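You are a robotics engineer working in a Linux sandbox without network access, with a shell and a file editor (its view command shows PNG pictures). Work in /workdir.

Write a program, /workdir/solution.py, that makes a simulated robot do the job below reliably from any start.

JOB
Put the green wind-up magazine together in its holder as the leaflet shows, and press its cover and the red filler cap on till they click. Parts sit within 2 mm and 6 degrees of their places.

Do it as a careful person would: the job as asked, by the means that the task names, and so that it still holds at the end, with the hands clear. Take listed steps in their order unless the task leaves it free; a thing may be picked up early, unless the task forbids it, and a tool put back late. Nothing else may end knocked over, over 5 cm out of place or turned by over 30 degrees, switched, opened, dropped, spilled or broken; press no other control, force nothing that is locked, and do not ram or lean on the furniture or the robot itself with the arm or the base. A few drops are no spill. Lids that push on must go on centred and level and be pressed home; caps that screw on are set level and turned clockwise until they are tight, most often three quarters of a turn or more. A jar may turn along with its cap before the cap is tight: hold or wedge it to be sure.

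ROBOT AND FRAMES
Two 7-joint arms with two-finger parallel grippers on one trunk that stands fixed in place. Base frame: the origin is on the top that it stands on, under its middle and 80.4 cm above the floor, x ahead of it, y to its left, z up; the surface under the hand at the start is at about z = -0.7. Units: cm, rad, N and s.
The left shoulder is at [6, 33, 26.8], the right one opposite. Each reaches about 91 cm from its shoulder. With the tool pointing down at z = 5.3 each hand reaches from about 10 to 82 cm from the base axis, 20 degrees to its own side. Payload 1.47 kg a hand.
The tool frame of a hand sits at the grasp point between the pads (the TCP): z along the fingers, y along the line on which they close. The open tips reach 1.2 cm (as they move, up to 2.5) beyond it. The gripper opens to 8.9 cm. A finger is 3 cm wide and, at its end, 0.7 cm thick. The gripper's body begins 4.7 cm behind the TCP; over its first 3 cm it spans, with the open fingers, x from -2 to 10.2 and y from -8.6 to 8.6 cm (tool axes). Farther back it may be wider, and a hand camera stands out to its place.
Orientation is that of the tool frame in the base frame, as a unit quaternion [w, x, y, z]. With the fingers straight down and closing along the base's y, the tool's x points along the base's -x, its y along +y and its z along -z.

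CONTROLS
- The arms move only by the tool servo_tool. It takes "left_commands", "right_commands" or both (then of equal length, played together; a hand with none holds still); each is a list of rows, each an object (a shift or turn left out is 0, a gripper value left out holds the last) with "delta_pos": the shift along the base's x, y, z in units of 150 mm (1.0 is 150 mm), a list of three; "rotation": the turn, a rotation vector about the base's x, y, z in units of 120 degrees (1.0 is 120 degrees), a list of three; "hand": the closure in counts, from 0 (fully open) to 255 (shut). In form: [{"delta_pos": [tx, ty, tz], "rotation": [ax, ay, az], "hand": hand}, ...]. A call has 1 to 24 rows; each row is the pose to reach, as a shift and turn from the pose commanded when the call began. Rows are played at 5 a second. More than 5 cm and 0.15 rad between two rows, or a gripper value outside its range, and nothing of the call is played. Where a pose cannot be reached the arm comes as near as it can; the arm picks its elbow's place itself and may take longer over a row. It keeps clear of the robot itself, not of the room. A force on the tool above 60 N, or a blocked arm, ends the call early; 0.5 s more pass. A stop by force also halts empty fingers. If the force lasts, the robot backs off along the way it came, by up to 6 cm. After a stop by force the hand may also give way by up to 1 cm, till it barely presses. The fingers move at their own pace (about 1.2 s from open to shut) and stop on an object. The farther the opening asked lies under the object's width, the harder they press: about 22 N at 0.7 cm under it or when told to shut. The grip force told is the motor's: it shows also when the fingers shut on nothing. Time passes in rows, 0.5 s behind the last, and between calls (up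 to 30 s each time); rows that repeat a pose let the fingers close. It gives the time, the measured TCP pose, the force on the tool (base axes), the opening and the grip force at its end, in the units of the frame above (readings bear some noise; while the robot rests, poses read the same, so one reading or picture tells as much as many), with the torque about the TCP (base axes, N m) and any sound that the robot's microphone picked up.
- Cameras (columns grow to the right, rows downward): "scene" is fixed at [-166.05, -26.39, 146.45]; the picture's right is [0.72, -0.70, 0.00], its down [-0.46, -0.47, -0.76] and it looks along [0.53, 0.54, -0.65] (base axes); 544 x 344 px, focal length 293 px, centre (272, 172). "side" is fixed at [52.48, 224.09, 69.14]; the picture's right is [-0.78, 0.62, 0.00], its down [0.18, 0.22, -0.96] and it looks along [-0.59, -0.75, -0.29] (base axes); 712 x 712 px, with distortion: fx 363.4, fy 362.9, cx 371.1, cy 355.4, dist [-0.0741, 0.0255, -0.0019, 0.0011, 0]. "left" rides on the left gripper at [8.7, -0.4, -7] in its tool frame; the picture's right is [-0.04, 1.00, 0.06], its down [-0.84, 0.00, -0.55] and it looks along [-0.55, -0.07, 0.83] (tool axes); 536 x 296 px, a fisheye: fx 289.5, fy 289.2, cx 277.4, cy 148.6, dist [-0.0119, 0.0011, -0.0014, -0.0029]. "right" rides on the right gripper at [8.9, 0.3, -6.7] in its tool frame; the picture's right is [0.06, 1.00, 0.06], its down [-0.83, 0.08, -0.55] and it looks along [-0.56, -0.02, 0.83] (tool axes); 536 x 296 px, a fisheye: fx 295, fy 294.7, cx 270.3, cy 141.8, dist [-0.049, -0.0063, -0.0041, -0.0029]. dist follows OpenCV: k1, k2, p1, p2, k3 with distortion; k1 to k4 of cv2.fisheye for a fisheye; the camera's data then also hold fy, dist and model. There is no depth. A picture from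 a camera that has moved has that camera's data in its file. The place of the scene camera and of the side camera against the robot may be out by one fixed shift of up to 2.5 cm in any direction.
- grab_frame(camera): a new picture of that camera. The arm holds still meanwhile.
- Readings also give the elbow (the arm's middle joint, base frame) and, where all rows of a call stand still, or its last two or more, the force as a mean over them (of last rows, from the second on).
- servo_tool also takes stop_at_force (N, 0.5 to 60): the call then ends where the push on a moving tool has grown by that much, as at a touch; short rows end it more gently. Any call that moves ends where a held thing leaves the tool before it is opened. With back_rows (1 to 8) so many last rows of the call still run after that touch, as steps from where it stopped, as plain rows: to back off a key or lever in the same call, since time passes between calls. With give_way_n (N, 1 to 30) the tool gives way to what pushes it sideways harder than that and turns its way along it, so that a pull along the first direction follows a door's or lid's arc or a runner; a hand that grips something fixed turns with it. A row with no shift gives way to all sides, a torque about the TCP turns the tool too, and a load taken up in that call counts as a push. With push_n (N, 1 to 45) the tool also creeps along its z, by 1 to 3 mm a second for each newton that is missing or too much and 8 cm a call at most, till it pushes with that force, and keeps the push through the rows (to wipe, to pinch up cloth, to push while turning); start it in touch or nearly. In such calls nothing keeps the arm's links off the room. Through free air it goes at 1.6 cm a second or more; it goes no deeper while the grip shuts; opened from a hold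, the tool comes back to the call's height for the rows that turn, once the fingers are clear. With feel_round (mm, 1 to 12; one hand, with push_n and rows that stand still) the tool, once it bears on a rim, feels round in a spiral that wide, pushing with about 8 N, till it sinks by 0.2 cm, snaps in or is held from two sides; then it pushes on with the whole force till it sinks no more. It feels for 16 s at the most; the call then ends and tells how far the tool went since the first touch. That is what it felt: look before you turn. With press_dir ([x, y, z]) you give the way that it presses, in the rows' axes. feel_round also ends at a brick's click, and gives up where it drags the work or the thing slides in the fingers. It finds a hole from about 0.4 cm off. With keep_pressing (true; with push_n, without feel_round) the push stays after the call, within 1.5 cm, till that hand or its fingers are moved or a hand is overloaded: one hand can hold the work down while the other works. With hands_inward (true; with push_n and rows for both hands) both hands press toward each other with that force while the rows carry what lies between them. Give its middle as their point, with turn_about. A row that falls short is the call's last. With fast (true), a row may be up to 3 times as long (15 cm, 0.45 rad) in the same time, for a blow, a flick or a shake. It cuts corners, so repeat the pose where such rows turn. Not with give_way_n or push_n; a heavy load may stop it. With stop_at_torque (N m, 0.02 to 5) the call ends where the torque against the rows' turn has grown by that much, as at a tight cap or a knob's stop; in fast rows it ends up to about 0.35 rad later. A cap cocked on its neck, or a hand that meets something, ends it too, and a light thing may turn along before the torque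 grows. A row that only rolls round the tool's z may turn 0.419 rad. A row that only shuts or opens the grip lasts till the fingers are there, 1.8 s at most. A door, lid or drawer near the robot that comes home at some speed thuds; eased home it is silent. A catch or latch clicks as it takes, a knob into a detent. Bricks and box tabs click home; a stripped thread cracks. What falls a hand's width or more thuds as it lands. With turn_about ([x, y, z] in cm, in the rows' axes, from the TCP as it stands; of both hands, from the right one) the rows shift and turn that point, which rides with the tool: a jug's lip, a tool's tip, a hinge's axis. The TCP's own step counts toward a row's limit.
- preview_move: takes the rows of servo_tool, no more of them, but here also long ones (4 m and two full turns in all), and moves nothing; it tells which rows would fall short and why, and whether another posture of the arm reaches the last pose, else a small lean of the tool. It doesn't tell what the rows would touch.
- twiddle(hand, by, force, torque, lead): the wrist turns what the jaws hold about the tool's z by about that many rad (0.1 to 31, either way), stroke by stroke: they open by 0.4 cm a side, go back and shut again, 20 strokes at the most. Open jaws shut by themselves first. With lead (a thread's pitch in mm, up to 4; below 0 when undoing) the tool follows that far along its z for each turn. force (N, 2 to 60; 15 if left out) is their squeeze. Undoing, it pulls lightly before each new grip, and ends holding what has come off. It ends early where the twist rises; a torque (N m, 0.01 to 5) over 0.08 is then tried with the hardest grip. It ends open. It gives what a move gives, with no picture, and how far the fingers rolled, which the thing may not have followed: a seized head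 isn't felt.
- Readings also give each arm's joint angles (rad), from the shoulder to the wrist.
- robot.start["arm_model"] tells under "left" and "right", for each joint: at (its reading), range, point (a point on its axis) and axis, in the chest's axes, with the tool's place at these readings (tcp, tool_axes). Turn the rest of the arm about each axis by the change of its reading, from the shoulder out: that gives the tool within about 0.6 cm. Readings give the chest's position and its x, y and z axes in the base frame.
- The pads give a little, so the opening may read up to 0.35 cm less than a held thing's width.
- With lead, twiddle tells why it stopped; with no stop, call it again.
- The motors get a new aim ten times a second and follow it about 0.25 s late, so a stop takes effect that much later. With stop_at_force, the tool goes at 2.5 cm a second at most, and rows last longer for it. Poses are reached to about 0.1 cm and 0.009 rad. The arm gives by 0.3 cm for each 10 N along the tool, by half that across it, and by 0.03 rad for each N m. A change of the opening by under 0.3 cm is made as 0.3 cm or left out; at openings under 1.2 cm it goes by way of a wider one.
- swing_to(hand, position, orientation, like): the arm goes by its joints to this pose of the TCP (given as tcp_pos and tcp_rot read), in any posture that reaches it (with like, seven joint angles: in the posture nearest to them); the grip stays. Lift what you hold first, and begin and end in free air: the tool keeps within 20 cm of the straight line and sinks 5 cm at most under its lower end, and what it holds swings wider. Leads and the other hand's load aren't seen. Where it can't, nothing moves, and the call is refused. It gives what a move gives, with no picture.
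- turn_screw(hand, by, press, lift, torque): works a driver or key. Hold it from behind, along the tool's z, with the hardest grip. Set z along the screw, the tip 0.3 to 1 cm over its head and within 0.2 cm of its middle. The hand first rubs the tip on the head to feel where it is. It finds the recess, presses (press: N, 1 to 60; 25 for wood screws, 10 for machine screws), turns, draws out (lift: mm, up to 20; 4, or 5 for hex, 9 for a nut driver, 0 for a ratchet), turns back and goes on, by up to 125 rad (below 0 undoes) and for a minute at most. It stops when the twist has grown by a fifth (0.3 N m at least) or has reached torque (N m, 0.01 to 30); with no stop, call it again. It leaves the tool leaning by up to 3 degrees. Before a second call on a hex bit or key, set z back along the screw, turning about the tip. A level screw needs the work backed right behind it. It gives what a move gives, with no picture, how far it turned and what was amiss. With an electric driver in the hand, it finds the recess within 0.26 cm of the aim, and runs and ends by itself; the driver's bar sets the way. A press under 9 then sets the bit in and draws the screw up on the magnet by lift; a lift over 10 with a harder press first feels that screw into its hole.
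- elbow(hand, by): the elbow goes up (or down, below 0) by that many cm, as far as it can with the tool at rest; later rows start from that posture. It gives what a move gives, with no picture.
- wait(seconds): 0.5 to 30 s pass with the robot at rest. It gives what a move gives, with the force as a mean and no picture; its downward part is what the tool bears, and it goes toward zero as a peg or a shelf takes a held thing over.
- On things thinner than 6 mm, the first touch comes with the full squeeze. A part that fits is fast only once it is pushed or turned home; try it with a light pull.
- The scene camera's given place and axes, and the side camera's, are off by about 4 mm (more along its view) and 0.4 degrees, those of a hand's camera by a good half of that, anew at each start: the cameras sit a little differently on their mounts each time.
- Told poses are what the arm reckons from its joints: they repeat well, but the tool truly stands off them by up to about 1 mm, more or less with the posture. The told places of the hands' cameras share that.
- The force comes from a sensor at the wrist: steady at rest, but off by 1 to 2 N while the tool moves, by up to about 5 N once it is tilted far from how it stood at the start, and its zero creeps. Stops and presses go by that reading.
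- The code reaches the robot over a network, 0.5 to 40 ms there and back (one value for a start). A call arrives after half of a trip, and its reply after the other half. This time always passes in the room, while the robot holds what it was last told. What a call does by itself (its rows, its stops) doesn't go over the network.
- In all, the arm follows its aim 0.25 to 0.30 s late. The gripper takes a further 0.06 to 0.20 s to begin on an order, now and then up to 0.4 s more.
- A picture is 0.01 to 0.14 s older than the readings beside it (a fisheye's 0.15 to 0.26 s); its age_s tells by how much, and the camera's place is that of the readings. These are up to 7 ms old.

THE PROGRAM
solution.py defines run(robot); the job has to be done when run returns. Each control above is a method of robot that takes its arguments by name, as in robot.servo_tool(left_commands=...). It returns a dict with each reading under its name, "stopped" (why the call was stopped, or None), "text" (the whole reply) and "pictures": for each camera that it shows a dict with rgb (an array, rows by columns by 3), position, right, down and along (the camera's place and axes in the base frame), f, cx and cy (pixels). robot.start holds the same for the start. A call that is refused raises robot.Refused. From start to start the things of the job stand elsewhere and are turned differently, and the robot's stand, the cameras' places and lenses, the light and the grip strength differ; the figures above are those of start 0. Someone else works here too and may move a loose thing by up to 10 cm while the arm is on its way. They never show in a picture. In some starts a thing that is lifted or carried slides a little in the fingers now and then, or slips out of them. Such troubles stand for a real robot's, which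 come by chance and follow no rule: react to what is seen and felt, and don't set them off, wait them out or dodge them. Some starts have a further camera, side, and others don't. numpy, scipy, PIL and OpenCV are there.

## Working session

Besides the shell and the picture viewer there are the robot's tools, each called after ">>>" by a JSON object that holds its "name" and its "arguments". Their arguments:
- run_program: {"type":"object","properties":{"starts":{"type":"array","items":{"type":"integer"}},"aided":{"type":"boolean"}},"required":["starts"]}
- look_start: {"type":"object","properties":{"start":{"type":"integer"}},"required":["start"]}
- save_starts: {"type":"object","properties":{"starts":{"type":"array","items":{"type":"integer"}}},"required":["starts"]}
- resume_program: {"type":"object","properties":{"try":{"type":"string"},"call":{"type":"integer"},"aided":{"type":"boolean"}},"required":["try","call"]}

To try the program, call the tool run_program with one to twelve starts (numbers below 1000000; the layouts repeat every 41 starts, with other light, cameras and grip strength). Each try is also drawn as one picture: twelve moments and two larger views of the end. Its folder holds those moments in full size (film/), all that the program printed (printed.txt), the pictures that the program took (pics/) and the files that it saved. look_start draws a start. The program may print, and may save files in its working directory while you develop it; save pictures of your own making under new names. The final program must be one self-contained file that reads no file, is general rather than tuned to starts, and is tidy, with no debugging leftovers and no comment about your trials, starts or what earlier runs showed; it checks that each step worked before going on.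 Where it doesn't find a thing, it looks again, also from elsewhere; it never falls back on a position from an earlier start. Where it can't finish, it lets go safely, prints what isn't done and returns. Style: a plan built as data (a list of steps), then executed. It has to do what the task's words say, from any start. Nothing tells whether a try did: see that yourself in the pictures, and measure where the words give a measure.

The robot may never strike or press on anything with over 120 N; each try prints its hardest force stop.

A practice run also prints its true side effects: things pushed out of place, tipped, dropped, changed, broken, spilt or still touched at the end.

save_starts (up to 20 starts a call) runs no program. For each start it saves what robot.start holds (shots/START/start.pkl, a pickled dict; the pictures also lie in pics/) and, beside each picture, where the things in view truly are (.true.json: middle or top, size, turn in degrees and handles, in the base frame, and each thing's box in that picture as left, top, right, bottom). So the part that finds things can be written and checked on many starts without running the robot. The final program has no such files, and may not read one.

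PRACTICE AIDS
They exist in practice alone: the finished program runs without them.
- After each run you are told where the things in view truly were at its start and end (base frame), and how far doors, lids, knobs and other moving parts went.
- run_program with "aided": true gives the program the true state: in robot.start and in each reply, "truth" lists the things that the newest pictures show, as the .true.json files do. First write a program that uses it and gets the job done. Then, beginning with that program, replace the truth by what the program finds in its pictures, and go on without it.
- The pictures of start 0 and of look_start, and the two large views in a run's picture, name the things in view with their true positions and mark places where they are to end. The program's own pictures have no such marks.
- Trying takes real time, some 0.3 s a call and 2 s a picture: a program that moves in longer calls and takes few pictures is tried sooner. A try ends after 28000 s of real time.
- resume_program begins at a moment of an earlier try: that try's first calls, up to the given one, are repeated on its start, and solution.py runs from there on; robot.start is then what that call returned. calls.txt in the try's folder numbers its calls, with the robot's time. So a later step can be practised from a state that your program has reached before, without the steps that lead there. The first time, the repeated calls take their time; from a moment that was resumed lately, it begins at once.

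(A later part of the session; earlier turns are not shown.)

```bash
cd /workdir && cat src/h_bench.py
```

```text
# ---------------------------------------------------------------- moving about and looking

NO_LOAD = np.zeros((0, 3))
SURVEY_HEIGHT = 46
ALL_ROUND = np.radians([0, 180, 25, -25, 155, -155, 55, -55, 125, -125, 90, -90])
# Corners of the zone round the holder that the arms may use: along the bench, and toward the wall behind it.
WORK_ZONE = np.array([(side * x, y, 0) for side in (-1, 1) for x, y in ((64, -58), (66, 0), (55, 26), (20, 33))])
# The plainest last, when the places of the others are taken.
PARTS = (COVER, TUBE, CAP, IDLER, WHEEL, FEED, DRUM, BALLAST)
# The hand leans over the magazine only where the arm is cramped: pitches, and the most room that each counts for.
LEANS = {0: np.inf, 0.12: 1.2, -0.12: 1.2, 0.22: 1.05, -0.22: 1.05, 0.35: 0.9, -0.35: 0.9}


def tips_on(point, axes):
    """The tool's pose with the shut fingers on the point; if they lean, with their lower corner."""
    corner = np.clip(-10 * axes[2, 0], -1.2, 1.2)
    return Pose(point + 0.25 * abs(axes[2, 0]) * UP - axes @ (corner, 0, tip_reach(0)), axes)


class Bench:
    """The two arms, of which one works while the other is parked, and what they know of the bench."""

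    def __init__(self, robot):
        readings = dict(robot.start)
        self.arms = [Arm(robot, side, readings) for side in ("right", "left")]
        self.space = Space(self.arms)
        self.working = None
        self.holder = self.shell = self.relief = None
        self.holder_for = {}  # the holder's state as each calibrated arm measures it
        self.too_far = None   # an arm that cannot look at the holder from enough sides to work in it
        self.overviews = []   # not yet taken into the relief
        self.refuted = []     # sightings that a close look did not bear out
        self.upset = set()    # shapes that may have toppled or been lifted out of place
        self.surveys = self.setbacks = 0
        self.loose, self.fitted = {}, {}

    @property
    def things(self):
        return [self.holder, self.shell, *self.loose.values(), *self.fitted.values()]

    @property
    def level(self):
        """The height of the bench top, on which the robot stands too."""
        return self.holder.world(-PLATE * UP)[2] if self.holder else -0.5

    def others(self, shape):
        return [thing for thing in self.things if thing.shape is not shape]

    def travel(self, arm, goal, load=NO_LOAD, least=-1.0):
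        """Takes the hand to the goal; False if there is no way with that much room."""
        if self.working not in (None, arm):
            idle = self.working
            if not self.travel(idle, idle.chain(idle.parking)[2]):
                return False
            self.working = None
        room, stops = self.space.route(arm, goal, load)
        if room < least and arm.aim.axes[2, 2] > -0.8 and not len(load):
            arm.straighten()
            room, stops = self.space.route(arm, goal, load)
        if room >= least:
            self.working = arm
            if all(arm.swing(pose, joints) for pose, joints in stops):
                return True
        arm.barred.append(goal)
        return False

    def park(self, arm, work):
        """Moves the arm high up, away from the place of work and as far to its own side as it may go."""
        side, places = np.sign(arm.shoulder[1]), []
        for radius, outward, twist in product((26, 33, 40), np.linspace(-0.6, 1.5, 8), (-2, 0, 2)):
            pose = arm.from_polar(radius, side * outward, 56, twist, 0)
            if self.space.room_at(arm, [pose], FULL_OPENING) >= AMPLE:
                merit = np.hypot(*(pose.position - work)[:2]) + 10 * outward - abs(twist - arm.polar(arm.aim)[3])
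                places.append((merit, pose))
        for _, pose in sorted(places, key=lambda place: -place[0])[:12]:
            if self.travel(arm, pose, least=0):
                break
        arm.parking, self.working = arm.joints, None

    def choose(self, offers, arms=()):
        """Of `offers(arm)`, each (room, choice), the first with ample room or else the roomiest, with its arm.

        The working arm is preferred.
        """
        best = -np.inf, None, None
        for arm in sorted(arms or self.arms, key=lambda arm: arm is not self.working):
            handicap = 0.2 * abs(best[0]) if best[1] else 0.0
            for room, choice in offers(arm):
                if min(room, AMPLE) > best[0] + handicap:
                    best, handicap = (room, arm, choice), 0.01
                if best[0] >= AMPLE:
                    return best
        return best

    def view(self, target, distances, slants, headings):
        """A picture of the target from the first of these places that leaves room, or None."""
        def offers(arm):
            for distance, heading in product(distances, headings):
                pose = arm.looking_at(target, distance, heading, slant)
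                if self.space.sight_gap(arm, pose, target) > 1.5:
                    yield self.space.room_at(arm, [pose], FULL_OPENING, NO_LOAD), pose

        for slant in slants:
            for _ in range(3):
                room, arm, pose = self.choose(offers)
                if room < 1:
                    break
                if self.travel(arm, pose):
                    arm.set_opening(FULL_OPENING)
                    return Overview(arm.look(), np.vstack([MAST, *[each.silhouette(each.joints) for each in self.arms]]))
        return None

    def overview(self, spot, heading, distances=(SURVEY_HEIGHT,)):
        """Adds a picture from above the spot, if possible with the hand at that heading; None if out of reach."""
        overview = self.view(np.r_[spot[:2], self.level], distances, (0, 0.25, 0.5), heading + ALL_ROUND)
        if overview:
            self.overviews.append(overview)
        return overview

    def find_holder(self):
        """Searches the bench ahead, and trusts a sighting from right above, or one that an earlier picture bears out."""
        ahead, sighted = np.array([24.0, 6.0, 0.0]), []
        for arm in self.arms:
            arm.rise(TALLEST + 8, 3.0)
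            arm.parking = arm.joints
        self.park(self.arms[1], ahead)
        for offset in ((0, 0, 0), (0, 24, 0), (0, -18, 0), (12, 8, 0), (-8, 0, 0), (4, 42, 0), (0, 14, 0)):
            spot = ahead + offset
            for _ in range(3):
                overview = self.overview(spot, np.pi + 1.5 * self.setbacks, (SURVEY_HEIGHT, 55))
                holder = overview and overview.spot_holder(self.level)
                if not holder:
                    break
                expected = any(np.linalg.norm(holder.position - place) < 9 for place in [spot, *sighted])
                if expected and support([overview.view], holder, [in_holder(holder)]) > FAIR:
                    self.holder, self.shell = holder, in_holder(holder)
                    return
                spot = holder.position
                sighted.append(spot)
        raise Trouble("the holder with the green shell was not found")

    def make_room(self):
        zone = WORK_ZONE * np.sign(self.holder.pose.axes[0, 1])
        self.space.allow(np.c_[self.holder.pose.world(zone), np.zeros(len(zone))])
        for arm in sorted(self.arms, key=lambda arm: arm is not self.working):
            self.park(arm, self.holder.position)

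    def unseen_spots(self):
        """Spots round the holder that none of the overviews shows, those amid the largest patch first."""
        grid = ground_grid((0, 0), 36, 2, 0).reshape(-1, 3)
        spots = self.holder.pose.at_height(self.level + 1).world(grid[(np.hypot(*grid.T[:2]) < 35) & (abs(grid[:, 1]) < 21)])
        spots = spots[~np.any([overview.shows(spots) for overview in self.overviews], axis=0)]
        spots = [spot for spot in spots if gap_between(beads(spot, spot, 0, 1), self.space.posts) > 2]
        return sorted(spots, key=lambda spot: -np.sum(np.linalg.norm(spots - spot, axis=1) < 7))

    def survey(self):
        """Finds the loose parts and what else stands round the holder. Each survey looks from other places."""
        aside = COMPASS[19 * self.surveys % len(COMPASS)] * 7 * bool(self.surveys)
        heading = self.holder.state[YAW] + np.pi / 2 + self.surveys
        for spot in ((0, -12), (26, -8), (24, 13), (0, 13), (-26, 13), (-28, -8)):
            self.overview(self.holder.pose.world(np.r_[spot + aside, 0]), heading)
        if not self.overviews:
            raise Trouble("no hand can look at the bench")
        for _ in range(4):
            any(self.overview(spot, heading, (SURVEY_HEIGHT, 36)) for spot in self.unseen_spots()[2::5])
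        if not self.surveys:
            calibrate([overview.view for overview in self.overviews], self.holder,
                      self.holder.free(1, X, Y, Z) + self.holder.free(0.05, YAW, SCALE))
            self.relief = Relief(self.holder, self.space.feet)
        # Every third survey starts afresh, in case one part has been taken for another.
        self.loose = {shape: part for shape, part in self.loose.items() if part.merit > CLEAR and self.surveys % 3}
        for shape in PARTS:
            if shape not in self.fitted and shape not in self.loose:
                self.recognise(shape, self.holder.position, 45, FAINT)
        self.carve()
        self.surveys += 1

    def times_refuted(self, shape, place):
        return sum(wrong.shape is shape and np.linalg.norm(wrong.position - place) < 1.5 for wrong in self.refuted)

    def recognise(self, shape, centre, radius, needed):
        """Notes where the part lies on the bench, if the overviews show it with the needed merit; gives the merit."""
        def doubt(place):
            if np.linalg.norm(place - centre) > radius:
                return 1.0
            towering = self.surveys > 0 and self.space.height_at(place) > 15
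            # The corners of the arms' foot plates look like the weight.
            on_plate = shape is BALLAST and np.all(abs(place[:2] - self.space.feet[1:]) < (8.5, 7), axis=1).any()
            return 0.25 * sum([towering, on_plate, self.times_refuted(shape, place)])

        last = self.loose.pop(shape, Thing(shape, centre))
        like = Thing(shape, last.pose.at_height(self.level).position, last.state[YAW], self.holder.size, last.merit)
        merit, part = find_part(self.overviews, like, self.others(shape), doubt)
        if merit > needed:
            self.loose[shape], part.merit = part, merit
        return merit

    def keep_track(self, sought):
        """Notes it if the overviews show that someone has moved one of the other loose parts."""
        for shape, part in list(self.loose.items()):
            if shape not in (sought, SHELL) and any(overview.shows(part.middle[None]) for overview in self.overviews):
                self.recognise(shape, part.position, 11, FAIR)
                if shape not in self.loose or np.linalg.norm(self.loose[shape].position - part.position) < 1:
                    self.loose[shape] = part

    def carve(self):
        kit = [self.holder, *[part for part in self.loose.values() if part.merit > CLEAR]]
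        while self.overviews:
            self.relief.carve(self.overviews.pop(), self.level, kit)
        self.space.set_relief(self.relief.heights(), self.level)

    def perched(self, pose):
        return pose.position[2] > self.level + 0.3 or pose.axes[2, 2] < 0.995

    def locate(self, shape):
        """Finds the part afresh near its last known place; a lost one by a new survey, or else on the holder."""
        needed = FAIR
        if shape not in self.loose:
            self.survey()
            needed = FAINT
        last, merit = self.loose.get(shape, Thing(shape, self.holder.position, self.holder.state[YAW], self.holder.size)), 0.0
        heading = self.holder.state[YAW] + np.pi / 2 + self.setbacks * np.pi
        for quarter, distances in ((0, (30, 38, SURVEY_HEIGHT)), (np.pi / 2, (38, SURVEY_HEIGHT))):
            if merit < CLEAR or shape in self.upset:
                self.overview(last.position, heading + quarter, distances)
                merit = self.recognise(shape, last.position, 15, needed)
        views = [overview.view for overview in self.overviews]
        if shape in self.upset or merit < FAIR or (merit < CLEAR and self.holder.covers(last.position, 4)):
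            self.examine(self.loose[shape] if merit > CLEAR else last, FAIR if shape in self.upset else CLEAR)
        if shape in self.loose:
            self.keep_track(shape)
        self.carve()
        if shape not in self.loose:
            if needed == FAINT:
                self.refuted.clear()
            raise Trouble(f"the {shape.name} was not found")
        if shape.turns == 1 and not self.perched(self.loose[shape].pose):
            self.orient(self.loose[shape], views[-1])
        return self.loose[shape]

    def look_round(self, target):
        """Close pictures of the target from three sides."""
        sides = self.holder.state[YAW] + self.setbacks + np.array([1.2, 3.3, 5.1])
        return list(filter(None, (self.view(target, (20, 27), (0.5, 0.25), side + ALL_ROUND[[0, 2, 3, 6, 7]]) for side in sides)))

    def locate_shell(self):
        last = self.loose.get(SHELL, self.shell)
        shell = shell_near([overview.view for overview in self.look_round(last.position)], last)
        if shell.merit < FAIR:
            raise Trouble("the shell was not found")
        return shell

    def examine(self, last, needed):
        """Looks closely for a part that may have toppled, or may lie on the holder or in the magazine."""
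        def merit(part):
            return part.merit - 0.01 * np.linalg.norm(part.middle - last.middle) - 0.25 * self.times_refuted(part.shape, part.position)

        overviews, part = list(self.overviews), last
        for _ in range(2):
            target = part.middle
            overviews += self.look_round(target)
            part = max(possible_lies(overviews, last, self.holder, self.others(last.shape)), key=merit, default=None)
            if not part or np.linalg.norm(part.middle - target) < 5:
                break
        if part and merit(part) > needed:
            self.loose[last.shape] = part

    def orient(self, part, view):
        """Tells the part's two ends apart, with the help of a picture from its side."""
        side = self.view(part.position + UP, (19, 26, 34), (0.55, 0.3), part.state[YAW] + np.pi / 2 + ALL_ROUND)
        self.loose[part.shape] = right_way_round([view, side.view] if side else [view], part, self.others(part.shape))

    def free_places(self, part, angles=ALL_ROUND):
        """The part at places on the bench near the holder where it has 2.5 cm to spare all round, the nearest first."""
        spots = [self.holder.pose.world(np.array([x, y, 0.0])) for x, y in product(range(-21, 22, 7), (-14, -10, 0, 10, 14))]
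        others = np.vstack([self.space.posts, *[other.spheres() for other in self.others(part.shape)]])
        for spot in sorted(spots, key=lambda spot: np.linalg.norm(spot - part.position)):
            if any(other.covers(spot) for other in self.others(part.shape)):
                continue
            for angle in angles:
                there = part.moved_to(Pose(spot, self.holder.pose.axes).at_height(self.level).turned(angle))
                if gap_between(there.spheres(), others) > 2.5 and self.space.above_relief(there.spheres() + (0, 0, 3, 0)) > 2.9:
                    yield there

    def hover(self, arm, points):
        """Takes the finger tips to 3 cm over the first of the points at which there is room; gives that point."""
        def offers(arm):
            headings = sorted(self.holder.state[YAW] + ALL_ROUND, key=lambda heading: -np.sum(tool_axes(heading) * arm.aim.axes))
            for (pitch, worth), point, heading in product(LEANS.items(), points, headings):
                poses = [tips_on(point + height * UP, tool_axes(heading, pitch)) for height in (3, 0)]
                yield min(worth, self.space.room_at(arm, poses, arm.opening)), (point, poses[0])

        for _ in range(3):
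            _, _, choice = self.choose(offers, [arm])
            if choice and self.travel(arm, choice[1]):
                return choice[0]
        raise Trouble(f"the {arm.side} hand found no way to the holder")

    def touch(self, arm, point, tolerance):
        """Lowers the shut fingers onto the point; gives how much higher than that they met something."""
        goal = tips_on(point, arm.aim.axes)
        arm.slide(goal.shifted(2.2 * UP))
        arm.set_opening(0)
        return arm.lower(goal, tolerance, tolerance)

    def feel(self, arm, points):
        """How much higher one of the points is felt than it was seen."""
        point = self.hover(arm, points)
        higher = self.touch(arm, point, 0.8)
        arm.rise(point[2] + 7)
        if not -0.7 < higher < 0.4 + 0.1 * min(self.setbacks, 3):
            raise Trouble("the work was not felt at the height at which it was seen")
        return higher

    def calibration_views(self, arm):
        """Pictures of the holder from far and from near, in directions that differ as much as there is room for."""
        def roomy(distance, slants):
            poses = [arm.looking_at(self.holder.position, distance, heading, slant)
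                     for heading, slant in product(np.radians(np.arange(0, 360, 20)), slants)]
            return [pose for pose in poses if self.space.room_at(arm, [pose], FULL_OPENING, NO_LOAD) >= 2]

        near = roomy(19, (-0.05, 0.55))
        if len(near) < 8:
            near += roomy(27, (0.55, 0.8))
        chosen = near[:1]
        while len(chosen) < min(6, len(near)):
            chosen.append(max(near, key=lambda pose: min(
                np.linalg.norm((pose.axes - other.axes) * [[1], [1], [2.5]]) for other in chosen)))
        chosen.sort(key=lambda pose: arm.polar(pose)[3])
        chosen[:0] = sorted(roomy(38, (0, 0.3)), key=lambda pose: arm.polar(pose)[3])[:1]
        arm.set_opening(FULL_OPENING)
        return [arm.look() for pose in chosen if self.travel(arm, pose, least=1.0)]

    def calibrate(self, arm):
        """Measures the holder, and the mounting of the arm's camera: the ground plan by sight and heights by touch."""
        if arm in self.holder_for:
            self.holder.state[:] = self.holder_for[arm]
            return
        views, around, first = self.calibration_views(arm), self.things[2:], not self.holder_for
        holder = self.holder.moved_to(self.holder.pose)
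        plan = holder.free(1, X, Y) + holder.free(0.05, YAW) + holder.free(0.05, SCALE) * first
        heights = holder.free(1, Z) + holder.free(0.05, STRETCH) * first
        if len(views) < 3 or calibrate(views, holder, plan + heights, around) < 0.25:
            self.too_far = arm
            raise Trouble(f"the {arm.side} camera could not be calibrated on the holder")
        if first and support(views, in_holder(holder), around) < support(
                views, in_holder(holder.moved_to(holder.pose.turned(np.pi))), around):
            holder.state[YAW] += np.pi
        self.holder.state[:] = holder.state
        spots = [there.position for there in self.free_places(Thing(FINGER_TIPS, holder.position), [0])]
        higher = self.feel(arm, np.roll(spots, -self.setbacks, axis=0))
        if first:
            pins = holder.world(np.c_[PINS, np.full(len(PINS), PIN_TOP)])
            holder.state[STRETCH] += (self.feel(arm, pins[[1, 0]]) - higher) / (PIN_TOP + PLATE)
        holder.state[Z] = self.level + higher + PLATE * holder.state[STRETCH]
        calibrate(views, holder, plan, around)
        self.holder.state[:] = self.holder_for[arm] = holder.state
```

```bash
cd /workdir && sed -n '/^def fitted_lie/,$p' src/g_find.py; cat src/e_arm.py | sed -n '60,211p'
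```

```text
def fitted_lie(overviews, part, around, on_bench):
    """The part, fitted to the pictures and given its merit."""
    unknowns = part.free(0.3, X, Y) + part.free(0.2, YAW) * (part.shape.turns < ROUND or 0.1 < part.tilt < 3)
    unknowns += part.free(0.04, Z) if on_bench else part.free(0.3, Z) + part.free(0.2, ROLL, NOD)
    part.merit = fit([overview.view for overview in overviews], [part], unknowns, (6, 4, 3, 2, 1.5), around)
    part.merit -= 0.4 * np.median([off_colour(overview.colours_at(part.middle), part.shape) for overview in overviews])
    return part


def fitted_lies(overviews, like, middles, tilts, around, level=None):
    """For each tilt, the part in its likeliest few poses near these middles."""
    views, clusters = [overview.view for overview in overviews], likely_middles(overviews, like.shape, middles, around)
    for tilt in tilts:
        guesses = [guess for cluster in clusters for guess in lies_among(views, like, cluster, tilt, level)]
        for _, part in sorted(guesses, key=lambda guess: -guess[0])[:5]:
            yield fitted_lie(overviews, part, around, level is not None)


def possible_lies(overviews, like, holder, around):
    """The ways in which the part may lie near where `like` is, on the bench or on the holder; each with its merit."""
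    shape, level = like.shape, holder.world(-PLATE * UP)[2]
    if like.merit and like.tilt < 0.1:
        unmoved = like.moved_to(like.pose.at_height(level))
        measure([overview.view for overview in overviews], unmoved, around)
        yield fitted_lie(overviews, unmoved, around, True)
    flat = ground_grid(like.position, 13, 0.25, level + 0.9).reshape(-1, 3)
    yield from fitted_lies(overviews, like, flat, shape.tilts, around, level)
    raised = np.vstack([ground_grid(like.position, 11, 0.35, level + z).reshape(-1, 3) for z in np.arange(1.1, 5, 0.35)])
    raised = raised[np.all(abs(holder.local(raised)[:, :2]) < HOLDER.solids[0].high[:2] + 1.5, axis=1)]
    tilts = np.pi / 6 * (np.arange(-1, 2) if shape is COVER else np.arange(12 if shape.turns == 1 else 7))
    for part in fitted_lies(overviews, like, raised, tilts, around):
        part.merit -= 0.05 + max(0, level - 0.15 - part.underside())
        yield part


def shell_near(views, last):
    """The shell in the pose near that of `last` which the pictures bear out best, with its merit."""
    trials = [last.moved_to(Pose(last.world(np.array([0, aside, 0.3])), last.pose.axes).turned(angle))
              for aside, angle in product((-2.4, -1.2, 0, 1.2, 2.4), (-0.2, 0, 0.2))]
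    for trial in trials:
        fit(views, [trial], trial.free(1, X, Y) + trial.free(0.2, YAW), (20, 14, 10, 7), tinted=True)
    trials.append(last.moved_to(last.pose))
    for trial in trials:
        trial.merit = fit(views, [trial], trial.free(0.3, X, Y, Z) + trial.free(0.1, YAW, ROLL, NOD), (6, 4, 3, 2, 1.5))
    return max(trials, key=lambda trial: trial.merit)


def right_way_round(views, part, around):
    """The part as it is or turned end for end, whichever the pictures bear out better."""
    def merit(trial):
        total = 0.0
        for view in views:
            measure([view], trial, around)
            total += support([view], trial, around)
        return total

    return max((part.moved_to(part.pose.turned(angle)) for angle in (0, np.pi)), key=merit)


def calibrate(views, holder, unknowns, around=()):
    """Fits those unknowns of the holder together with the errors in the cameras' mountings."""
    things = [holder, in_holder(holder)]
    for error in {id(view.mount_error): view.mount_error for view in views}.values():
        unknowns = unknowns + [(error, index, 0.2 if index < 3 else 0.004) for index in range(6)]
    fit(views, things, unknowns, (14, 10, 7, 5, 3, 2), around, tinted=True)
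    return fit(views, things, unknowns, (3, 2, 2, 1.5, 1.5), around)


class Relief:
    """What else stands round the holder: space through which the bench or the kit has been seen is empty."""

    def __init__(self, holder, feet):
        ground = np.indices((*GRID_SHAPE[:2], 1))[..., 0].transpose(1, 2, 0) + GRID_CORNER
        self.near = np.all(np.abs(holder.pose.local(ground)) < (62, 40, 50), axis=-1)
        self.ground, self.from_foot = ground[self.near], np.abs(ground[:, :, None, :2] - feet).max(3).min(2)
        self.seen, self.empty, self.pale = np.zeros((3, *self.near.shape, TALLEST + 1), np.uint16)

    def carve(self, overview, level, kit):
        view, bare = overview.view, overview.bare.copy()
        for thing in kit:
            outline = thing.world(thing.edges(view.eye, 1.0)[:, 0])
            if view.sees(outline).any():
                outline = cv2.convexHull(view.project(outline).astype(np.int32))
                cv2.polylines(cv2.fillConvexPoly(bare, outline, 1), [outline], True, 1, 10)
        for layer in range(TALLEST + 1):
            points = self.ground + (level + layer) * UP
            visible, pixels = view.sees(points), view.project(points)
            self.seen[self.near, layer] += visible
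            self.empty[self.near, layer] += visible * sample(bare, pixels, cv2.INTER_NEAREST)
            self.pale[self.near, layer] += visible & (sample(overview.chroma, pixels) < 0.3)

    def heights(self):
        """Leaves out the robot's own feet, and the ground near them that it hides from every view."""
        solid, tops = self.empty == 0, np.arange(1, TALLEST + 2)
        standing = np.logical_and.accumulate(solid, axis=2).sum(2)
        standing[(self.from_foot < 22) & (self.seen[..., 0] == 0)] = 0
        # Of a clear bottle only the coloured cap shows, which seems to float and is narrower than the bottle.
        caps = ndimage.binary_opening(solid & (self.seen > 1) & (self.pale == 0) & (tops < 19), np.ones((2, 2, 2)))
        caps = (caps * tops).max(2)
        bottles = ndimage.grey_dilation(caps * (caps > standing + 5), 5)
        return ndimage.grey_opening(np.max([standing, caps, bottles], axis=0) * (self.from_foot > 9), 2)
    def opening(self):
        return self.readings[self.side + "_opening"]

    def chain(self, joints):
        """The joints' points and axes, and the tool's pose."""
        spin, shift, points, axes = np.eye(3), self.chest, [], []
        for point, axis, angle in zip(self.model["point"], self.model["axis"], joints - self.model["at"]):
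            points.append(spin @ point + shift)
            axes.append(spin @ axis)
            spin = spin @ turn(axis * angle)
            shift = points[-1] - spin @ point
        tool = Pose(spin @ self.model["tcp"] + shift, spin @ self.model["tool_axes"].T)
        return np.array(points), np.array(axes), tool

    def polar(self, pose):
        """The wrist's radius and bearing about the shoulder; the tool's height, twist and pitch."""
        wrist = pose.world(-WRIST_LENGTH * UP) - self.shoulder
        bearing = np.arctan2(wrist[1], wrist[0])
        heading = np.arctan2(pose.axes[0, 1], -pose.axes[1, 1])
        return np.array([np.hypot(*wrist[:2]), bearing, pose.position[2], wrap(heading - bearing),
                         np.arctan2(pose.axes[2, 0], -pose.axes[2, 2])])

    def from_polar(self, radius, bearing, height, twist, pitch):
        axes = tool_axes(bearing + twist, pitch)
        wrist = self.shoulder + radius * np.array([np.cos(bearing), np.sin(bearing), 0])
        return Pose(wrist + WRIST_LENGTH * axes[:, 2], axes).at_height(height)

    def posture(self, pose):
        """The joint angles that reach the pose with the elbow up, or None."""
        if not 19 < np.linalg.norm(pose.world(-WRIST_LENGTH * UP) - self.shoulder) < 71.5:
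            return None
        if any(pose.apart(barred) < 2 for barred in self.barred):
            return None
        _, bearing, _, twist, _ = self.polar(pose)
        first, last = np.sign(self.model["axis"][[0, 6], 2])
        joints = np.array([first * bearing, -0.1, 0, 2.1, 0, 1.14, last * twist])
        ease = np.array([1, 1, 0.1, 1, 1, 1, 1])
        for _ in range(30):
            points, axes, tool = self.chain(joints)
            miss = np.r_[(pose.position - tool.position) / 30, turn_between(tool.axes, pose.axes)]
            if np.abs(miss).max() < 2e-3:
                low, high = self.model["range"].T
                return joints if np.all((joints > low + 0.06) & (joints < high - 0.06)) else None
            slope = np.c_[np.cross(axes, tool.position - points) / 30, axes].T
            step = ease * (slope.T @ np.linalg.solve(slope * ease @ slope.T + 1e-3 * np.eye(6), miss))
            joints = joints + step / max(1, np.abs(step).max() / 0.4)
        return None

    def pedestal(self):
        foot = np.r_[self.shoulder[:2], 0]
        return np.vstack([beads(foot - UP, foot, 6.3, 1), beads(foot + 3 * UP, foot + 15 * UP, 5.0, 5),
                          beads(foot + 19 * UP, foot, 6.0, 1), beads(self.shoulder, foot, 10.0, 1)])

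    def links(self, joints):
        """Spheres round the upper arm, and round the forearm and wrist."""
        points, axes, tool = self.chain(joints)
        bend = points[4] + axes[4] * ((points[3] - points[4]) @ axes[4])
        upper = np.vstack([beads(points[1], points[2], 7.0, 6)[1:], beads(points[3], bend, 7.5, 2)])
        lower = np.vstack([beads(bend, points[4], 5.5, 7), beads(points[4] - 3 * axes[5], points[4] + 3 * axes[5], 5.5, 2),
                           beads(tool.world(-WRIST_LENGTH * UP), tool.world(-17 * UP), 4.6, 3)])
        return upper, lower

    def body(self, joints):
        return np.vstack([*self.links(joints), hand_spheres(self.chain(joints)[2], FULL_OPENING)])

    def silhouette(self, joints):
        """Spheres that cover all of it but the hand in a picture."""
        return np.vstack([self.pedestal(), np.vstack(self.links(joints)) + (0, 0, 0, 1.5)])

    def looking_at(self, target, distance, heading, slant):
        """The pose in which the camera aims at the target, `slant` off the vertical."""
        axes = tool_axes(heading, np.arctan2(-self.sight[0], self.sight[2]) - slant)
        return Pose(target - axes @ (self.lens + distance * self.sight), axes)

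    def _note(self, reply, aim):
        """Takes in a reply; True if the move went all the way."""
        self.readings.update(reply)
        self.clicks += any(sound in str(reply.get("heard")) for sound in ("snap", "click"))
        fell_short = "out of reach" in reply["text"]
        if fell_short and aim:
            self.barred.append(aim)
        whole = not (reply["stopped"] or fell_short)
        self.aim = aim if whole and aim else self.pose
        return whole

    def _rows(self, pose, stride, rests, opening=None):
        shift, spin = pose.position - self.aim.position, turn_between(self.aim.axes, pose.axes)
        count = int(max(np.linalg.norm(shift) / stride, np.linalg.norm(spin) / 0.13)) + 1
        count = min(count, 24 - rests)
        grip = {} if opening is None else {"hand": float(np.clip(255 * (1 - opening / FULL_OPENING), 0, 255))}
        shares = [step / count for step in range(1, count + 1)] + [1.0] * rests
        return {self.side + "_commands": [{"delta_pos": (shift * share / 15).tolist(),
                                           "rotation": (spin * share / np.radians(120)).tolist(), **grip}
                                          for share in shares]}

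    def can_slide(self, pose):
        return "fall short" not in self.robot.preview_move(**self._rows(pose, 4.0, 0))["text"]

    def slide(self, pose, stride=3.0, rests=1, opening=None, **options):
        """Moves in a straight line."""
        reply = self.robot.servo_tool(**self._rows(pose, stride, rests, opening), **options)
        return self._note(reply, None if "push_n" in options else pose)

    def lower(self, goal, beyond, slack=0.3):
        """Goes down through the goal till it touches, twice if it stops short; gives the height left over the goal."""
        opening = self.opening
        for _ in range(2):
            self.slide(goal.shifted(-beyond * UP), 0.15, stop_at_force=3.5)
            if self.pose.position[2] < goal.position[2] + slack or self.opening < opening - 0.3:
                break
        return self.pose.position[2] - goal.position[2]

    def rise(self, height, stride=2.0):
        """Goes straight up, if the TCP is under that height."""
        if self.aim.position[2] < height - 0.1:
            self.slide(self.aim.at_height(height), stride)

    def straighten(self):
        """Turns the hand about the TCP till the fingers point down."""
        along = self.aim.axes[:, 2]
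        spin = np.arccos(np.clip(-along[2], -1, 1)) * unit(np.cross(UP, along))
        self.slide(Pose(self.aim.position, turn(spin) @ self.aim.axes), stop_at_force=10)

    def set_opening(self, opening):
        if abs(opening - self.opening) > 0.1:
            self.slide(self.aim, opening=opening, rests=2)

    def swing(self, pose, joints, halvings=3):
        """Moves by the joints; short stretches on which that is refused are made in a straight line."""
        orientation = np.roll(Rotation.from_matrix(pose.axes).as_quat(), 1)
        try:
            return self._note(self.robot.swing_to(hand=self.side, position=pose.position.tolist(),
                                                  orientation=orientation.tolist(), like=joints.tolist()), pose)
        except self.robot.Refused:
            if pose.apart(self.aim) < 14:
                arrived = self.can_slide(pose) and self.slide(pose, stop_at_force=10)
            else:
                middle = (self.joints + joints) / 2
                halfway = self.chain(middle)[2]
                arrived = (halvings > 0 and halfway.position[2] > min(pose.position[2], self.aim.position[2]) - 1
                           and all(self.swing(*stop, halvings - 1) for stop in ((halfway, middle), (pose, joints))))
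        if not arrived:
            self.barred.append(pose)
        return arrived

    def rest(self):
        self._note(self.robot.wait(seconds=0.5), self.aim)

    def look(self):
        self.rest()
        picture = self.robot.grab_frame(camera=self.side)["pictures"][self.side]
        return View(picture, self.pose, self.opening, self.mount_error)
```

```bash
cd /workdir && cat dev/h_log.py | head -90; cat dev/h_shell.py; cat dev/dg dev/cl; cat dev/tr.py
```

```text
import pickle,time,traceback,sys
np.set_printoptions(precision=3,suppress=True,linewidth=200)
TRUTH={};TAG=['first'];COUNT=[0];LOG=open('log.txt','w');J=[None];SPY=[None]
_print=print
def log(*a): _print(*a,file=LOG,flush=True)
def note_truth(o):
    for x in o.get('truth') or []: TRUTH[x['name']]=x
class Spy:
    def __init__(s,r): s.r=r;s.start=r.start;s.Refused=r.Refused;note_truth(r.start);s.n=0;s.last=r.start;SPY[0]=s
    def __getattr__(s,name):
        def call(**k):
            try: o=getattr(s.r,name)(**k)
            except s.r.Refused as e: log('REFUSED',name,e);pickle.dump((k,{a:v for a,v in s.last.items() if a.startswith(('left_','right_'))}),open('refused.p','ab'));raise
            s.n+=1;note_truth(o)
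            if 'left_tcp_pos' in o: s.last=o
            ex={a:v for a,v in o.items() if a not in('text','pictures','truth','t','stops so far') and v is not None and not a.startswith(('left_','right_','chest','head')) and 'joints allow' not in a}
            h=k.get('hand') or k.get('camera') or('left' if 'left_commands' in k else 'right')
            if name=='grab_frame':
                COUNT[0]+=1;L=s.last;log(f'  #{s.n} pic {COUNT[0]:03d}_{TAG[0]}');j=J[0]
                pickle.dump(dict(pic=o['pictures'][h],hand=h,T=dict(TRUTH),read={a:v for a,v in L.items() if a.startswith(('left_','right_','chest'))},me={a.side:a.mount_error.copy() for a in j.arms},
                  things={t.shape.name:t.state.copy() for t in j.things if t},grip=j.carrying and (j.carrying.part.shape.name,j.carrying.grip.position,j.carrying.grip.axes)),open(f'{COUNT[0]:03d}_{TAG[0]}.pkl','wb'))
                m=j.carrying
                if m and m.part.shape.name in TRUTH: log(' inhand',terr(m.part.moved_to(m.arm.pose.carry(m.grip.inverse())),m.arm.pose.axes))
            elif name=='preview_move': log(f'  #{s.n} preview',ex)
            elif name!='wait' or ex: log(f'  #{s.n} t{o["t"]} {name[:5]} {h[0]}',o[h+'_tcp_pos'],'F',o[h+'_contact_force'],'w',o[h+'_opening'],o[h+'_grip_force'],{a:v for a,v in k.items() if a not in('hand','position','orientation','like','seconds') and 'commands' not in a} or '',ex or '')
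            return o
        return call
def terr(p,axes=np.eye(3)):
    t=TRUTH.get('green magazine shell' if p.shape in(HOLDER,SHELL) else p.shape.name)
    if not t: return ''
    e=(np.r_[t['centre'][:2],t['foot_top_z'][0]]-p.position if p.tilt<.1 and t['tilt']<6 else t['centre']-p.middle)@axes
    return 'true-%.2f,%.2f,%.2f'.replace('-',' ')%tuple(e)+(' yaw %.0f'%np.degrees(wrap((np.radians(t['yaw'])-p.state[YAW])*(p.shape.turns%23))/(p.shape.turns%23)) if p.shape.turns<ROUND or p.shape in(HOLDER,SHELL) else '')+(' TILT %s'%t['tilt'] if t['tilt'] else '')
def wrapm(c,n,after,before=None):
    f=getattr(c,n) if c else globals()[n]
    def g(*a,**k):
        t=time.process_time();b=before and before(*a);r=f(*a,**k);m=after(r,b,*a)
        if m is not None: log(n,m,'(%.1fs)'%(time.process_time()-t))
        return r
    setattr(c,n,g) if c else globals().__setitem__(n,g)
wrapm(Space,'route',lambda r,b,s,arm,goal,load:'%s %s room %.1f n%d'%(arm.side,goal.position.round(),r[0],len(r[1])) if r[0]<2 else None)
wrapm(None,'find_part',lambda r,b,O,like,*a:f"{like.shape.name} [{r[0]:.2f}] {terr(r[1]) if r[1] else 'NONE'}")
wrapm(None,'support',lambda r,b,V,t,a:'%s %s %.2f %s'%(sys._getframe(2).f_code.co_name,t.shape.name,r,terr(t)) if sys._getframe(2).f_code.co_name not in('find_part','<lambda>','<genexpr>') else None)
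wrapm(Job,'locate_shell',lambda r,b,s:'m%.2f apart %.2f %s'%(r.merit,r.pose.apart(s.holder.pose),terr(r)))
_pl=possible_lies
def possible_lies(O,l,*a):
    t=time.process_time();R=list(_pl(O,l,*a));p=max(R,key=lambda p:p.merit-.01*np.linalg.norm(p.middle-l.middle),default=l)
    log('best_lie %dv %.2f d%.0f tilt %.0f z %.1f %s (%.0fs)'%(len(O),p.merit,np.linalg.norm(p.middle-l.middle),np.degrees(p.tilt),p.underside()-J[0].level,terr(p),time.process_time()-t));return R
wrapm(Job,'allow_for_slide',lambda r,b,s,m,v:'%.2f'%(m.grip.position[2]-b) if m.grip.position[2]!=b else None,lambda s,m,v:m.grip.position[2])
wrapm(None,'measure',lambda r,b,V,p,*a:'seat off %s yaw %.3f'%((J[0].shell.local(p.position)-SEATS[p.shape].at),wrap(p.state[3]-J[0].holder.state[3])) if sys._getframe(2).f_code.co_name=='check_seated' else None)
wrapm(None,'calibrate',lambda r,b,V,h,*a:f'{len(V)} views {r:.2f} {h.state[:6]} {terr(h)} me {V[-1].mount_error}')
wrapm(Job,'best_move',lambda m,b,s,p:'%s %s seat=%s room %.1f pitch %.2f %s'%(p.shape.name,m.arm.side,m.into_seat,s.room_to_grip(m.arm,m.part,m.part.pose,m.grip),m.part.pose.carry(m.grip).axes[2,0],'RIGHTING'*int(p.toppled)))
wrapm(Job,'measure_grip',lambda r,b,s,m:f'{m.grip.inverse().position-b} w {m.arm.opening-m.grip.width:.2f}',lambda s,m:m.grip.inverse().position)
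wrapm(Job,'sight_holder',lambda r,b,s,*a:f'{(s.holder.state-b)[:4]}',lambda s,*a:s.holder.state.copy())
wrapm(Arm,'lower',lambda r,b,s,g,*t:'%s %.2f xy %s'%(sys._getframe(2).f_code.co_name,r,(s.pose.position-g.position)[:2]))
_carry_out=carry_out
def carry_out(job,step,robot):
    J[0]=job;w=step.what.split();TAG[0]={'find':'first','survey':'over','calibrate':'cal'}.get(w[0]) or (step.arguments[0].name.replace(' gear','').split()[-1] if step.arguments else w[0])
    log('=====',step.what,'#%d'%SPY[0].n);r=_carry_out(job,step,robot)
    if step.arguments and step.arguments[0] in job.fitted: log('RESULT',terr(job.fitted[step.arguments[0]],job.holder.pose.axes))
    return r
_run=run
def run(robot):
    try: _run(Spy(robot))
    except Exception as e: log(traceback.format_exc());_print('CRASH',repr(e)[:100]);return
    log('END calls',SPY[0].n,'t',SPY[0].last['t'],'cpu %.0f'%time.process_time(),'MB',__import__('resource').getrusage(0).ru_maxrss//1024)
def print(*a,**k):
    log('PRINT',*a)
    if str(a[0]).startswith(('The m','Not done')): _print(str(a[0])[:60])
_co=carry_out;RNG=[]
def carry_out(job,step,robot):
    if step.action is Job.seat and step.arguments[0] in(DRUM,IDLER,TUBE,COVER):
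        if not RNG: RNG.append(np.random.default_rng(int(abs(job.holder.state[:3].sum())*1e4)))
        R=RNG[0];sh=job.shell.moved_to(job.shell.pose);room,arm,move=job.direct_move(sh,job.seat_grips(sh))
        try:
            job.calibrate(arm);job.pick(move);d=R.uniform(-1,1,3)*(1.2,1.8,.18)*R.choice([.3,1,1]);log('DROP shell',d,'room %.1f'%room)
            tool=Pose(job.holder.pose.world(np.r_[d[:2],.75]),job.holder.pose.axes).turned(d[2]).carry(move.grip)
            arm.slide(tool.at_height(arm.aim.position[2]),1);arm.lower(tool,0);job.let_go(move);job.loose.pop(SHELL)
        except Trouble as e: log('PRINT hook:',e);job.recover()
    return _co(job,step,robot)
#!/bin/bash
# dg RUN from-regex nlines : digest with picture numbers
sed -n "/$2/,\$p" /workdir/runs/$1/log.txt | awk '/ pic /{p=substr($3,1,3);next} /left the tool/{print $1" SLIP";next} /^(best_lie|best_move|PRINT|lower|allow_for|support check|locate_shell|=====|DROP)/{print (p?"@"p" ":"") $0;p=""}' | sed -E 's/ \([0-9.]+s\)//; s/PRINT [^:]*:/!/; s/best_move .* (left|right) seat=(.)[a-z]* room/mv \1 \2/; s/best_lie/bl/; s/true //; s/ pitch / p/; s/ xy.*//; s/lower //; s/support check_seated/chk/; s/(the )?(spring drum|winding wheel|idler gear|feed gear|orange feed tube|ballast weight|green magazine cover|red filler cap) ?//' | head -${3:-30} | tr '\n' '|'; echo
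#!/bin/bash
# cl RUN pic pic : calls between two pictures
awk "/pic $2_/{f=1} f{print} /pic $3_/{exit}" /workdir/runs/$1/log.txt | grep -E "^  #|^lower|^route|^REFUSED" | sed -E "s/\{'stopped': .stopped in row ([0-9]+) \([a-z ]+\): (.{22}).*/STOP/; s/\{'stop_at_force': ([0-9.]+)\}/s\1/; s/ t[0-9.]+ / /; s/, /,/g; s/^  //" | cut -c1-130
"""tr.py RUN name : true places of a thing over the pictures"""
from d import *
last=None
for f in sorted(glob.glob(f'/workdir/runs/{sys.argv[1]}/*.pkl')):
    T=load(f)['T'];t=[v for k,v in T.items() if sys.argv[2] in k]
    if not t: continue
    o=(t[0]['centre'],t[0]['yaw'],t[0]['tilt'])
    if o!=last: print(f.split('/')[-1][:3],*o,end=' | ');last=o
print()
```

```bash
cd /workdir && dev/dg 027_start319 "DROP shell" 45 | cut -c1-220
```

```text
DROP shell [-0.396 -0.839 -0.054] room 3.6|carry_out -0.01|===== seat #94|@018 mv right T 3.4 p0.00 |@021 locate_shell m0.56 apart 1.43 -0.11,0.02,-0.15 yaw 0 TILT 2|@023 pick -0.01|@025 insert 0.17|@026 insert 0.40|inse
```

```bash
cd /workdir; dev/dg 027_start319 "DROP shell" 40; echo; dev/cl 027_start319 023 027 | head -60
```

```text
DROP shell [-0.396 -0.839 -0.054] room 3.6|carry_out -0.01|===== seat #94|@018 mv right T 3.4 p0.00 |@021 locate_shell m0.56 apart 1.43 -0.11,0.02,-0.15 yaw 0 TILT 2|@023 pick -0.01|@025 insert 0.17|@026 insert 0.40|insert 0.21|insert 0.07|@029 locate_shell m0.58 apart 0.15 -0.11,0.01,0.00 yaw 0|@031 pick -0.04|#168 SLIP|@032 ! is not in the fingers.|@037 bl 5v 0.65 d0 tilt 0 z 0.0 -0.08,-0.03,-0.07|mv right T 3.4 p0.00 |@039 pick -0.03|@041 insert 0.00|touch 0.03|@042 chk 0.62 -0.06,0.02,0.02|===== seat #216|@047 bl 5v 0.33 d13 tilt 90 z 1.6 -21.43,26.94,-2.55|@050 bl 8v 0.22 d1 tilt 124 z 0.1 -33.07,32.01,-0.49|! was not found.|@057 mv left F 1.9 p-0.48 |@059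 pick -0.03|put_down -0.04|@060 mv left T 3.2 p0.00 |@067 touch 0.01|@069 pick -0.01|@071 insert 0.02|touch 0.02|@072 chk 0.14 0.01,-0.08,0.08|@074 pick 0.07|@075 DROP shell [ 0.973  0.503 -0.104] room 3.3|carry_out -0.01|===== seat #379|@076 mv left T 3.3 p0.00 |@079 locate_shell m0.56 apart 2.69 -0.15,-0.04,0.90 yaw 0 TILT 6|@081 pick 0.01|

#117 pic 023_drum
#118 servo r [27.89,3.82,5.37] F [-0.1,0.3,0.3] w 6.56 0.1 s6 
#119 servo r [27.86,3.79,3.42] F [-0.3,0.4,0.2] w 6.56 0.1 s3.5 
lower pick -0.01 xy [ 0.006 -0.005] (0.0s)
#120 servo r [27.88,3.79,3.44] F [-0.3,0.5,0.5] w 6.0 23.0  
#122 pic 024_drum
#123 servo r [27.84,3.8,6.33] F [-0.5,0.3,-0.1] w 6.0 24.0  
#124 swing r [21.14,5.3,6.24] F [-0.3,0.0,-0.3] w 6.0 23.5  
#126 pic 025_drum
#127 servo r [28.68,3.46,6.3] F [-0.2,0.2,0.0] w 5.97 22.9  
#128 servo r [28.66,3.5,3.2] F [-0.1,0.0,0.3] w 5.97 23.4 s3.5 STOP
#129 servo r [28.66,3.5,3.19] F [-0.2,0.2,-0.1] w 5.97 23.5 s3.5 STOP
lower insert 0.17 xy [0.012 0.024] (0.0s)
#131 pic 026_drum
#132 servo r [28.66,3.5,3.47] F [0.0,0.4,-0.2] w 5.97 23.2  
#133 servo r [28.54,3.43,3.51] F [-0.2,0.1,0.0] w 5.97 22.7  
#134 servo r [28.56,3.52,3.42] F [-0.2,0.5,1.0] w 5.97 23.8 s3.5 STOP
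lower insert 0.40 xy [-0.008  0.046] (0.0s)
#135 servo r [28.54,3.48,3.73] F [0.1,0.3,0.1] w 5.97 23.7  
#136 servo r [28.61,3.27,3.69] F [-0.3,0.2,-0.2] w 5.97 23.4  
#137 servo r [28.69,3.37,3.23] F [-0.4,-0.2,0.3] w 5.97 22.9 s3.5 STOP
lower insert 0.21 xy [ 0.04  -0.006] (0.0s)
#138 servo r [28.6,3.31,3.53] F [-0.2,0.3,-0.1] w 5.97 23.7  
#139 servo r [28.69,3.41,3.5] F [-0.3,0.3,0.0] w 5.97 22.9  
#140 servo r [28.67,3.48,3.09] F [-0.3,0.0,0.6] w 5.97 23.6 s3.5 STOP
lower insert 0.07 xy [-0.058  0.003] (0.0s)
#141 servo r [28.7,3.4,3.1] F [-0.2,-0.1,0.3] w 6.56 0.0  
#142 servo r [28.67,3.46,6.35] F [-0.3,0.4,0.1] w 6.56 0.0  
#143 swing r [29.2,2.11,11.78] F [0.0,0.1,0.4] w 6.56 0.0  
#144 servo r [29.2,2.11,11.77] F [-0.2,0.0,0.3] w 8.87 0.0  
#146 pic 027_drum
```

```bash
cd /workdir && dev/dg 027_start319 "DROP shell . 0.973" 60; echo; dev/cl 027_start319 081 085 | head -50; grep -n "inhand\|measure_grip\|sight_holder" runs/027_start319/log.txt | sed -n '14,34p' | cut -c1-110
```

```text
DROP shell [ 0.973  0.503 -0.104] room 3.3|carry_out -0.01|===== seat #379|@076 mv left T 3.3 p0.00 |@079 locate_shell m0.56 apart 2.69 -0.15,-0.04,0.90 yaw 0 TILT 6|@081 pick 0.01|@083 insert 0.55|@084 insert 0.50|insert 0.27|insert 0.54|insert 0.49|insert 0.55|insert 0.50|insert 0.51|! the shell did not go in.|put_down -0.02|@085 mv left T 3.3 p0.00 |@088 locate_shell m0.52 apart 19.94 -0.04,-0.04,-0.04 yaw 1|@090 pick 0.04|@092 insert 0.11|@095 locate_shell m0.54 apart 0.35 -0.09,-0.00,-0.10 yaw 1|@097 pick -0.04|@099 insert 0.07|touch 0.04|@100 chk 0.36 0.04,-0.06,0.05|===== seat #516|@101 mv left T 2.7 p0.00 |@103 pick -0.00|@105 insert -0.02|touch 0.05|@106 chk 0.53 -0.06,-0.02,0.04|@108 pick 0.00|@109 DROP shell [ 0.261  0.528 -0.047] room 3.4|carry_out -0.01|===== seat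 #565|@111 mv left T 3.1 p0.00 |@114 locate_shell m0.54 apart 1.90 -0.11,0.03,0.92 yaw 0 TILT 6|@116 pick 0.04|@118 insert 0.55|@119 insert 0.54|insert 0.57|insert 0.55|insert 0.19|insert 0.34|insert 0.54|insert 0.63|! the shell did not go in.|put_down 0.01|@121 mv left T 3.1 p0.00 |@124 locate_shell m0.51 apart 14.07 -0.05,-0.02,-0.04 yaw 0|@126 pick 0.04|@128 insert 0.50|@129 insert 0.46|insert 0.03|@132 locate_shell m0.53 apart 0.25 -0.05,-0.08,-0.02 yaw 1|@134 pick 0.03|@136 insert 0.01|touch 0.03|@137 chk 0.73 -0.02,-0.09,0.05 yaw 1|===== seat #730|

#401 pic 081_idler
#402 servo l [28.78,2.75,5.46] F [0.3,-0.2,-0.3] w 6.48 0.1 s6 
#403 servo l [29.04,2.72,3.43] F [0.4,-0.1,0.1] w 6.48 0.1 s3.5 
lower pick 0.01 xy [0.057 0.042] (0.0s)
#404 servo l [29.04,2.72,3.44] F [0.3,-0.2,0.1] w 5.97 23.7  
#406 pic 082_idler
#407 servo l [28.95,2.73,6.7] F [0.7,-0.2,-0.8] w 5.97 23.7  
#408 swing l [21.15,5.48,6.25] F [0.4,0.1,-0.7] w 5.97 23.4  
#410 pic 083_idler
#411 servo l [28.69,3.56,6.27] F [0.6,-0.2,-0.7] w 5.97 23.4  
#412 servo l [28.65,3.51,3.52] F [0.3,-0.2,0.3] w 5.97 23.6 s3.5 STOP
#413 servo l [28.67,3.55,3.53] F [-0.4,0.6,1.4] w 5.97 24.0 s3.5 STOP
lower insert 0.55 xy [0.073 0.054] (0.0s)
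#415 pic 084_idler
#416 servo l [28.58,3.49,3.81] F [0.2,-0.1,-0.7] w 5.97 23.6  
#417 servo l [28.42,3.48,3.86] F [0.2,-0.2,-0.6] w 5.97 23.3  
#418 servo l [28.46,3.46,3.48] F [-0.2,0.0,0.3] w 5.97 24.3 s3.5 STOP
lower insert 0.50 xy [-0.057 -0.035] (0.0s)
#419 servo l [28.43,3.49,3.82] F [0.4,-0.2,-0.6] w 5.97 23.3  
#420 servo l [28.56,3.45,3.77] F [0.3,-0.1,-0.6] w 5.97 23.1  
#421 servo l [28.62,3.34,3.25] F [0.6,-0.4,-0.1] w 5.97 23.1 s3.5 STOP
lower insert 0.27 xy [ 0.022 -0.056] (0.0s)
#422 servo l [28.58,3.45,3.54] F [0.7,-0.2,-0.5] w 5.97 23.8  
#423 servo l [28.69,3.6,3.59] F [0.3,-0.2,-0.7] w 5.97 23.5  
#424 servo l [28.73,3.54,3.52] F [0.4,-0.4,0.6] w 5.97 23.2 s3.5 STOP
lower insert 0.54 xy [0.053 0.043] (0.0s)
#425 servo l [28.57,3.62,3.79] F [0.5,-0.2,-0.7] w 5.97 23.4  
#426 servo l [28.58,3.61,3.77] F [0.7,-0.3,-0.8] w 5.97 23.3  
#427 servo l [28.5,3.66,3.47] F [0.5,-0.6,-0.7] w 5.97 23.3 s3.5 STOP
lower insert 0.49 xy [-0.096  0.064] (0.0s)
#428 servo l [28.51,3.64,3.76] F [0.7,0.0,-1.0] w 5.97 23.4  
#429 servo l [28.57,3.36,3.74] F [0.2,-0.1,-0.7] w 5.97 23.0  
#430 servo l [28.62,3.36,3.53] F [0.3,-0.7,0.3] w 5.97 23.6 s3.5 STOP
lower insert 0.55 xy [0.071 0.045] (0.0s)
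#431 servo l [28.6,3.39,3.82] F [0.3,-0.4,-0.9] w 5.97 23.0  
#432 servo l [28.49,3.6,3.8] F [0.7,-0.1,-0.6] w 5.97 23.5  
#433 servo l [28.52,3.62,3.48] F [1.3,-0.1,-0.6] w 5.97 23.3 s3.5 STOP
lower insert 0.50 xy [-0.026 -0.055] (0.0s)
#434 servo l [28.54,3.63,3.75] F [0.4,-0.4,-0.6] w 5.97 23.8  
#435 servo l [28.62,3.35,3.72] F [0.2,-0.1,-0.7] w 5.97 23.5  
#436 servo l [28.64,3.34,3.49] F [0.5,-0.4,0.1] w 5.97 23.5 s3.5 STOP
lower insert 0.51 xy [-0.039  0.003] (0.0s)
#437 servo l [28.65,3.39,6.28] F [0.5,-0.2,-0.8] w 5.97 23.9  
#438 swing l [14.59,-3.59,6.23] F [0.6,-0.1,-0.6] w 5.97 23.4  
#439 servo l [14.67,-3.61,2.09] F [0.3,0.0,0.6] w 5.97 23.8 s3.5 STOP
lower put_down -0.02 xy [0.001 0.025] (0.0s)
#440 servo l [14.67,-3.62,2.09] F [0.9,-0.3,-0.1] w 7.48 0.0  
#441 servo l [14.66,-3.66,6.32] F [0.7,-0.2,0.0] w 7.48 0.0  
#442 servo l [14.66,-3.66,10.73] F [0.5,-0.5,0.2] w 7.48 0.2  
#443 swing l [19.53,-9.78,15.2] F [0.0,-0.2,-0.3] w 7.48 0.1  
444:measure_grip [0.021 0.015 0.017] w 0.01 (0.0s)
448:sight_holder [-0.069 -0.011 -0.001 -0.001] (0.0s)
519:measure_grip [0.032 0.025 0.053] w 0.01 (0.0s)
523:sight_holder [-0.068  0.001 -0.002 -0.   ] (0.0s)
549:measure_grip [-0.023 -0.    -0.035] w 0.02 (0.0s)
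554: inhand true 0.05,-0.02,0.03
555:sight_holder [-0.01  -0.044  0.002 -0.002] (0.0s)
568:sight_holder [-0.01   0.045  0.003  0.004] (0.1s)
591:measure_grip [ 0.011  0.008 -0.002] w -0.02 (0.0s)
595: inhand true 0.04,-0.00,-0.05
596:sight_holder [-0.033 -0.054 -0.005 -0.001] (0.1s)
609:sight_holder [ 0.028  0.007  0.002 -0.002] (0.1s)
624:measure_grip [0.007 0.014 0.005] w 0.01 (0.0s)
671:measure_grip [0.025 0.009 0.049] w 0.01 (0.0s)
675:sight_holder [-0.092 -0.001 -0.    -0.003] (0.0s)
758:measure_grip [0.028 0.013 0.056] w 0.01 (0.0s)
762:sight_holder [-0.074  0.012 -0.001 -0.   ] (0.0s)
800:measure_grip [-0.015 -0.015  0.017] w 0.00 (0.0s)
806: inhand true -0.06,-0.03,0.07 yaw 0 TILT 1
807:sight_holder [-0.072  0.015  0.002 -0.001] (0.1s)
820:sight_holder [ 0.011 -0.012  0.001  0.001] (0.1s)
```

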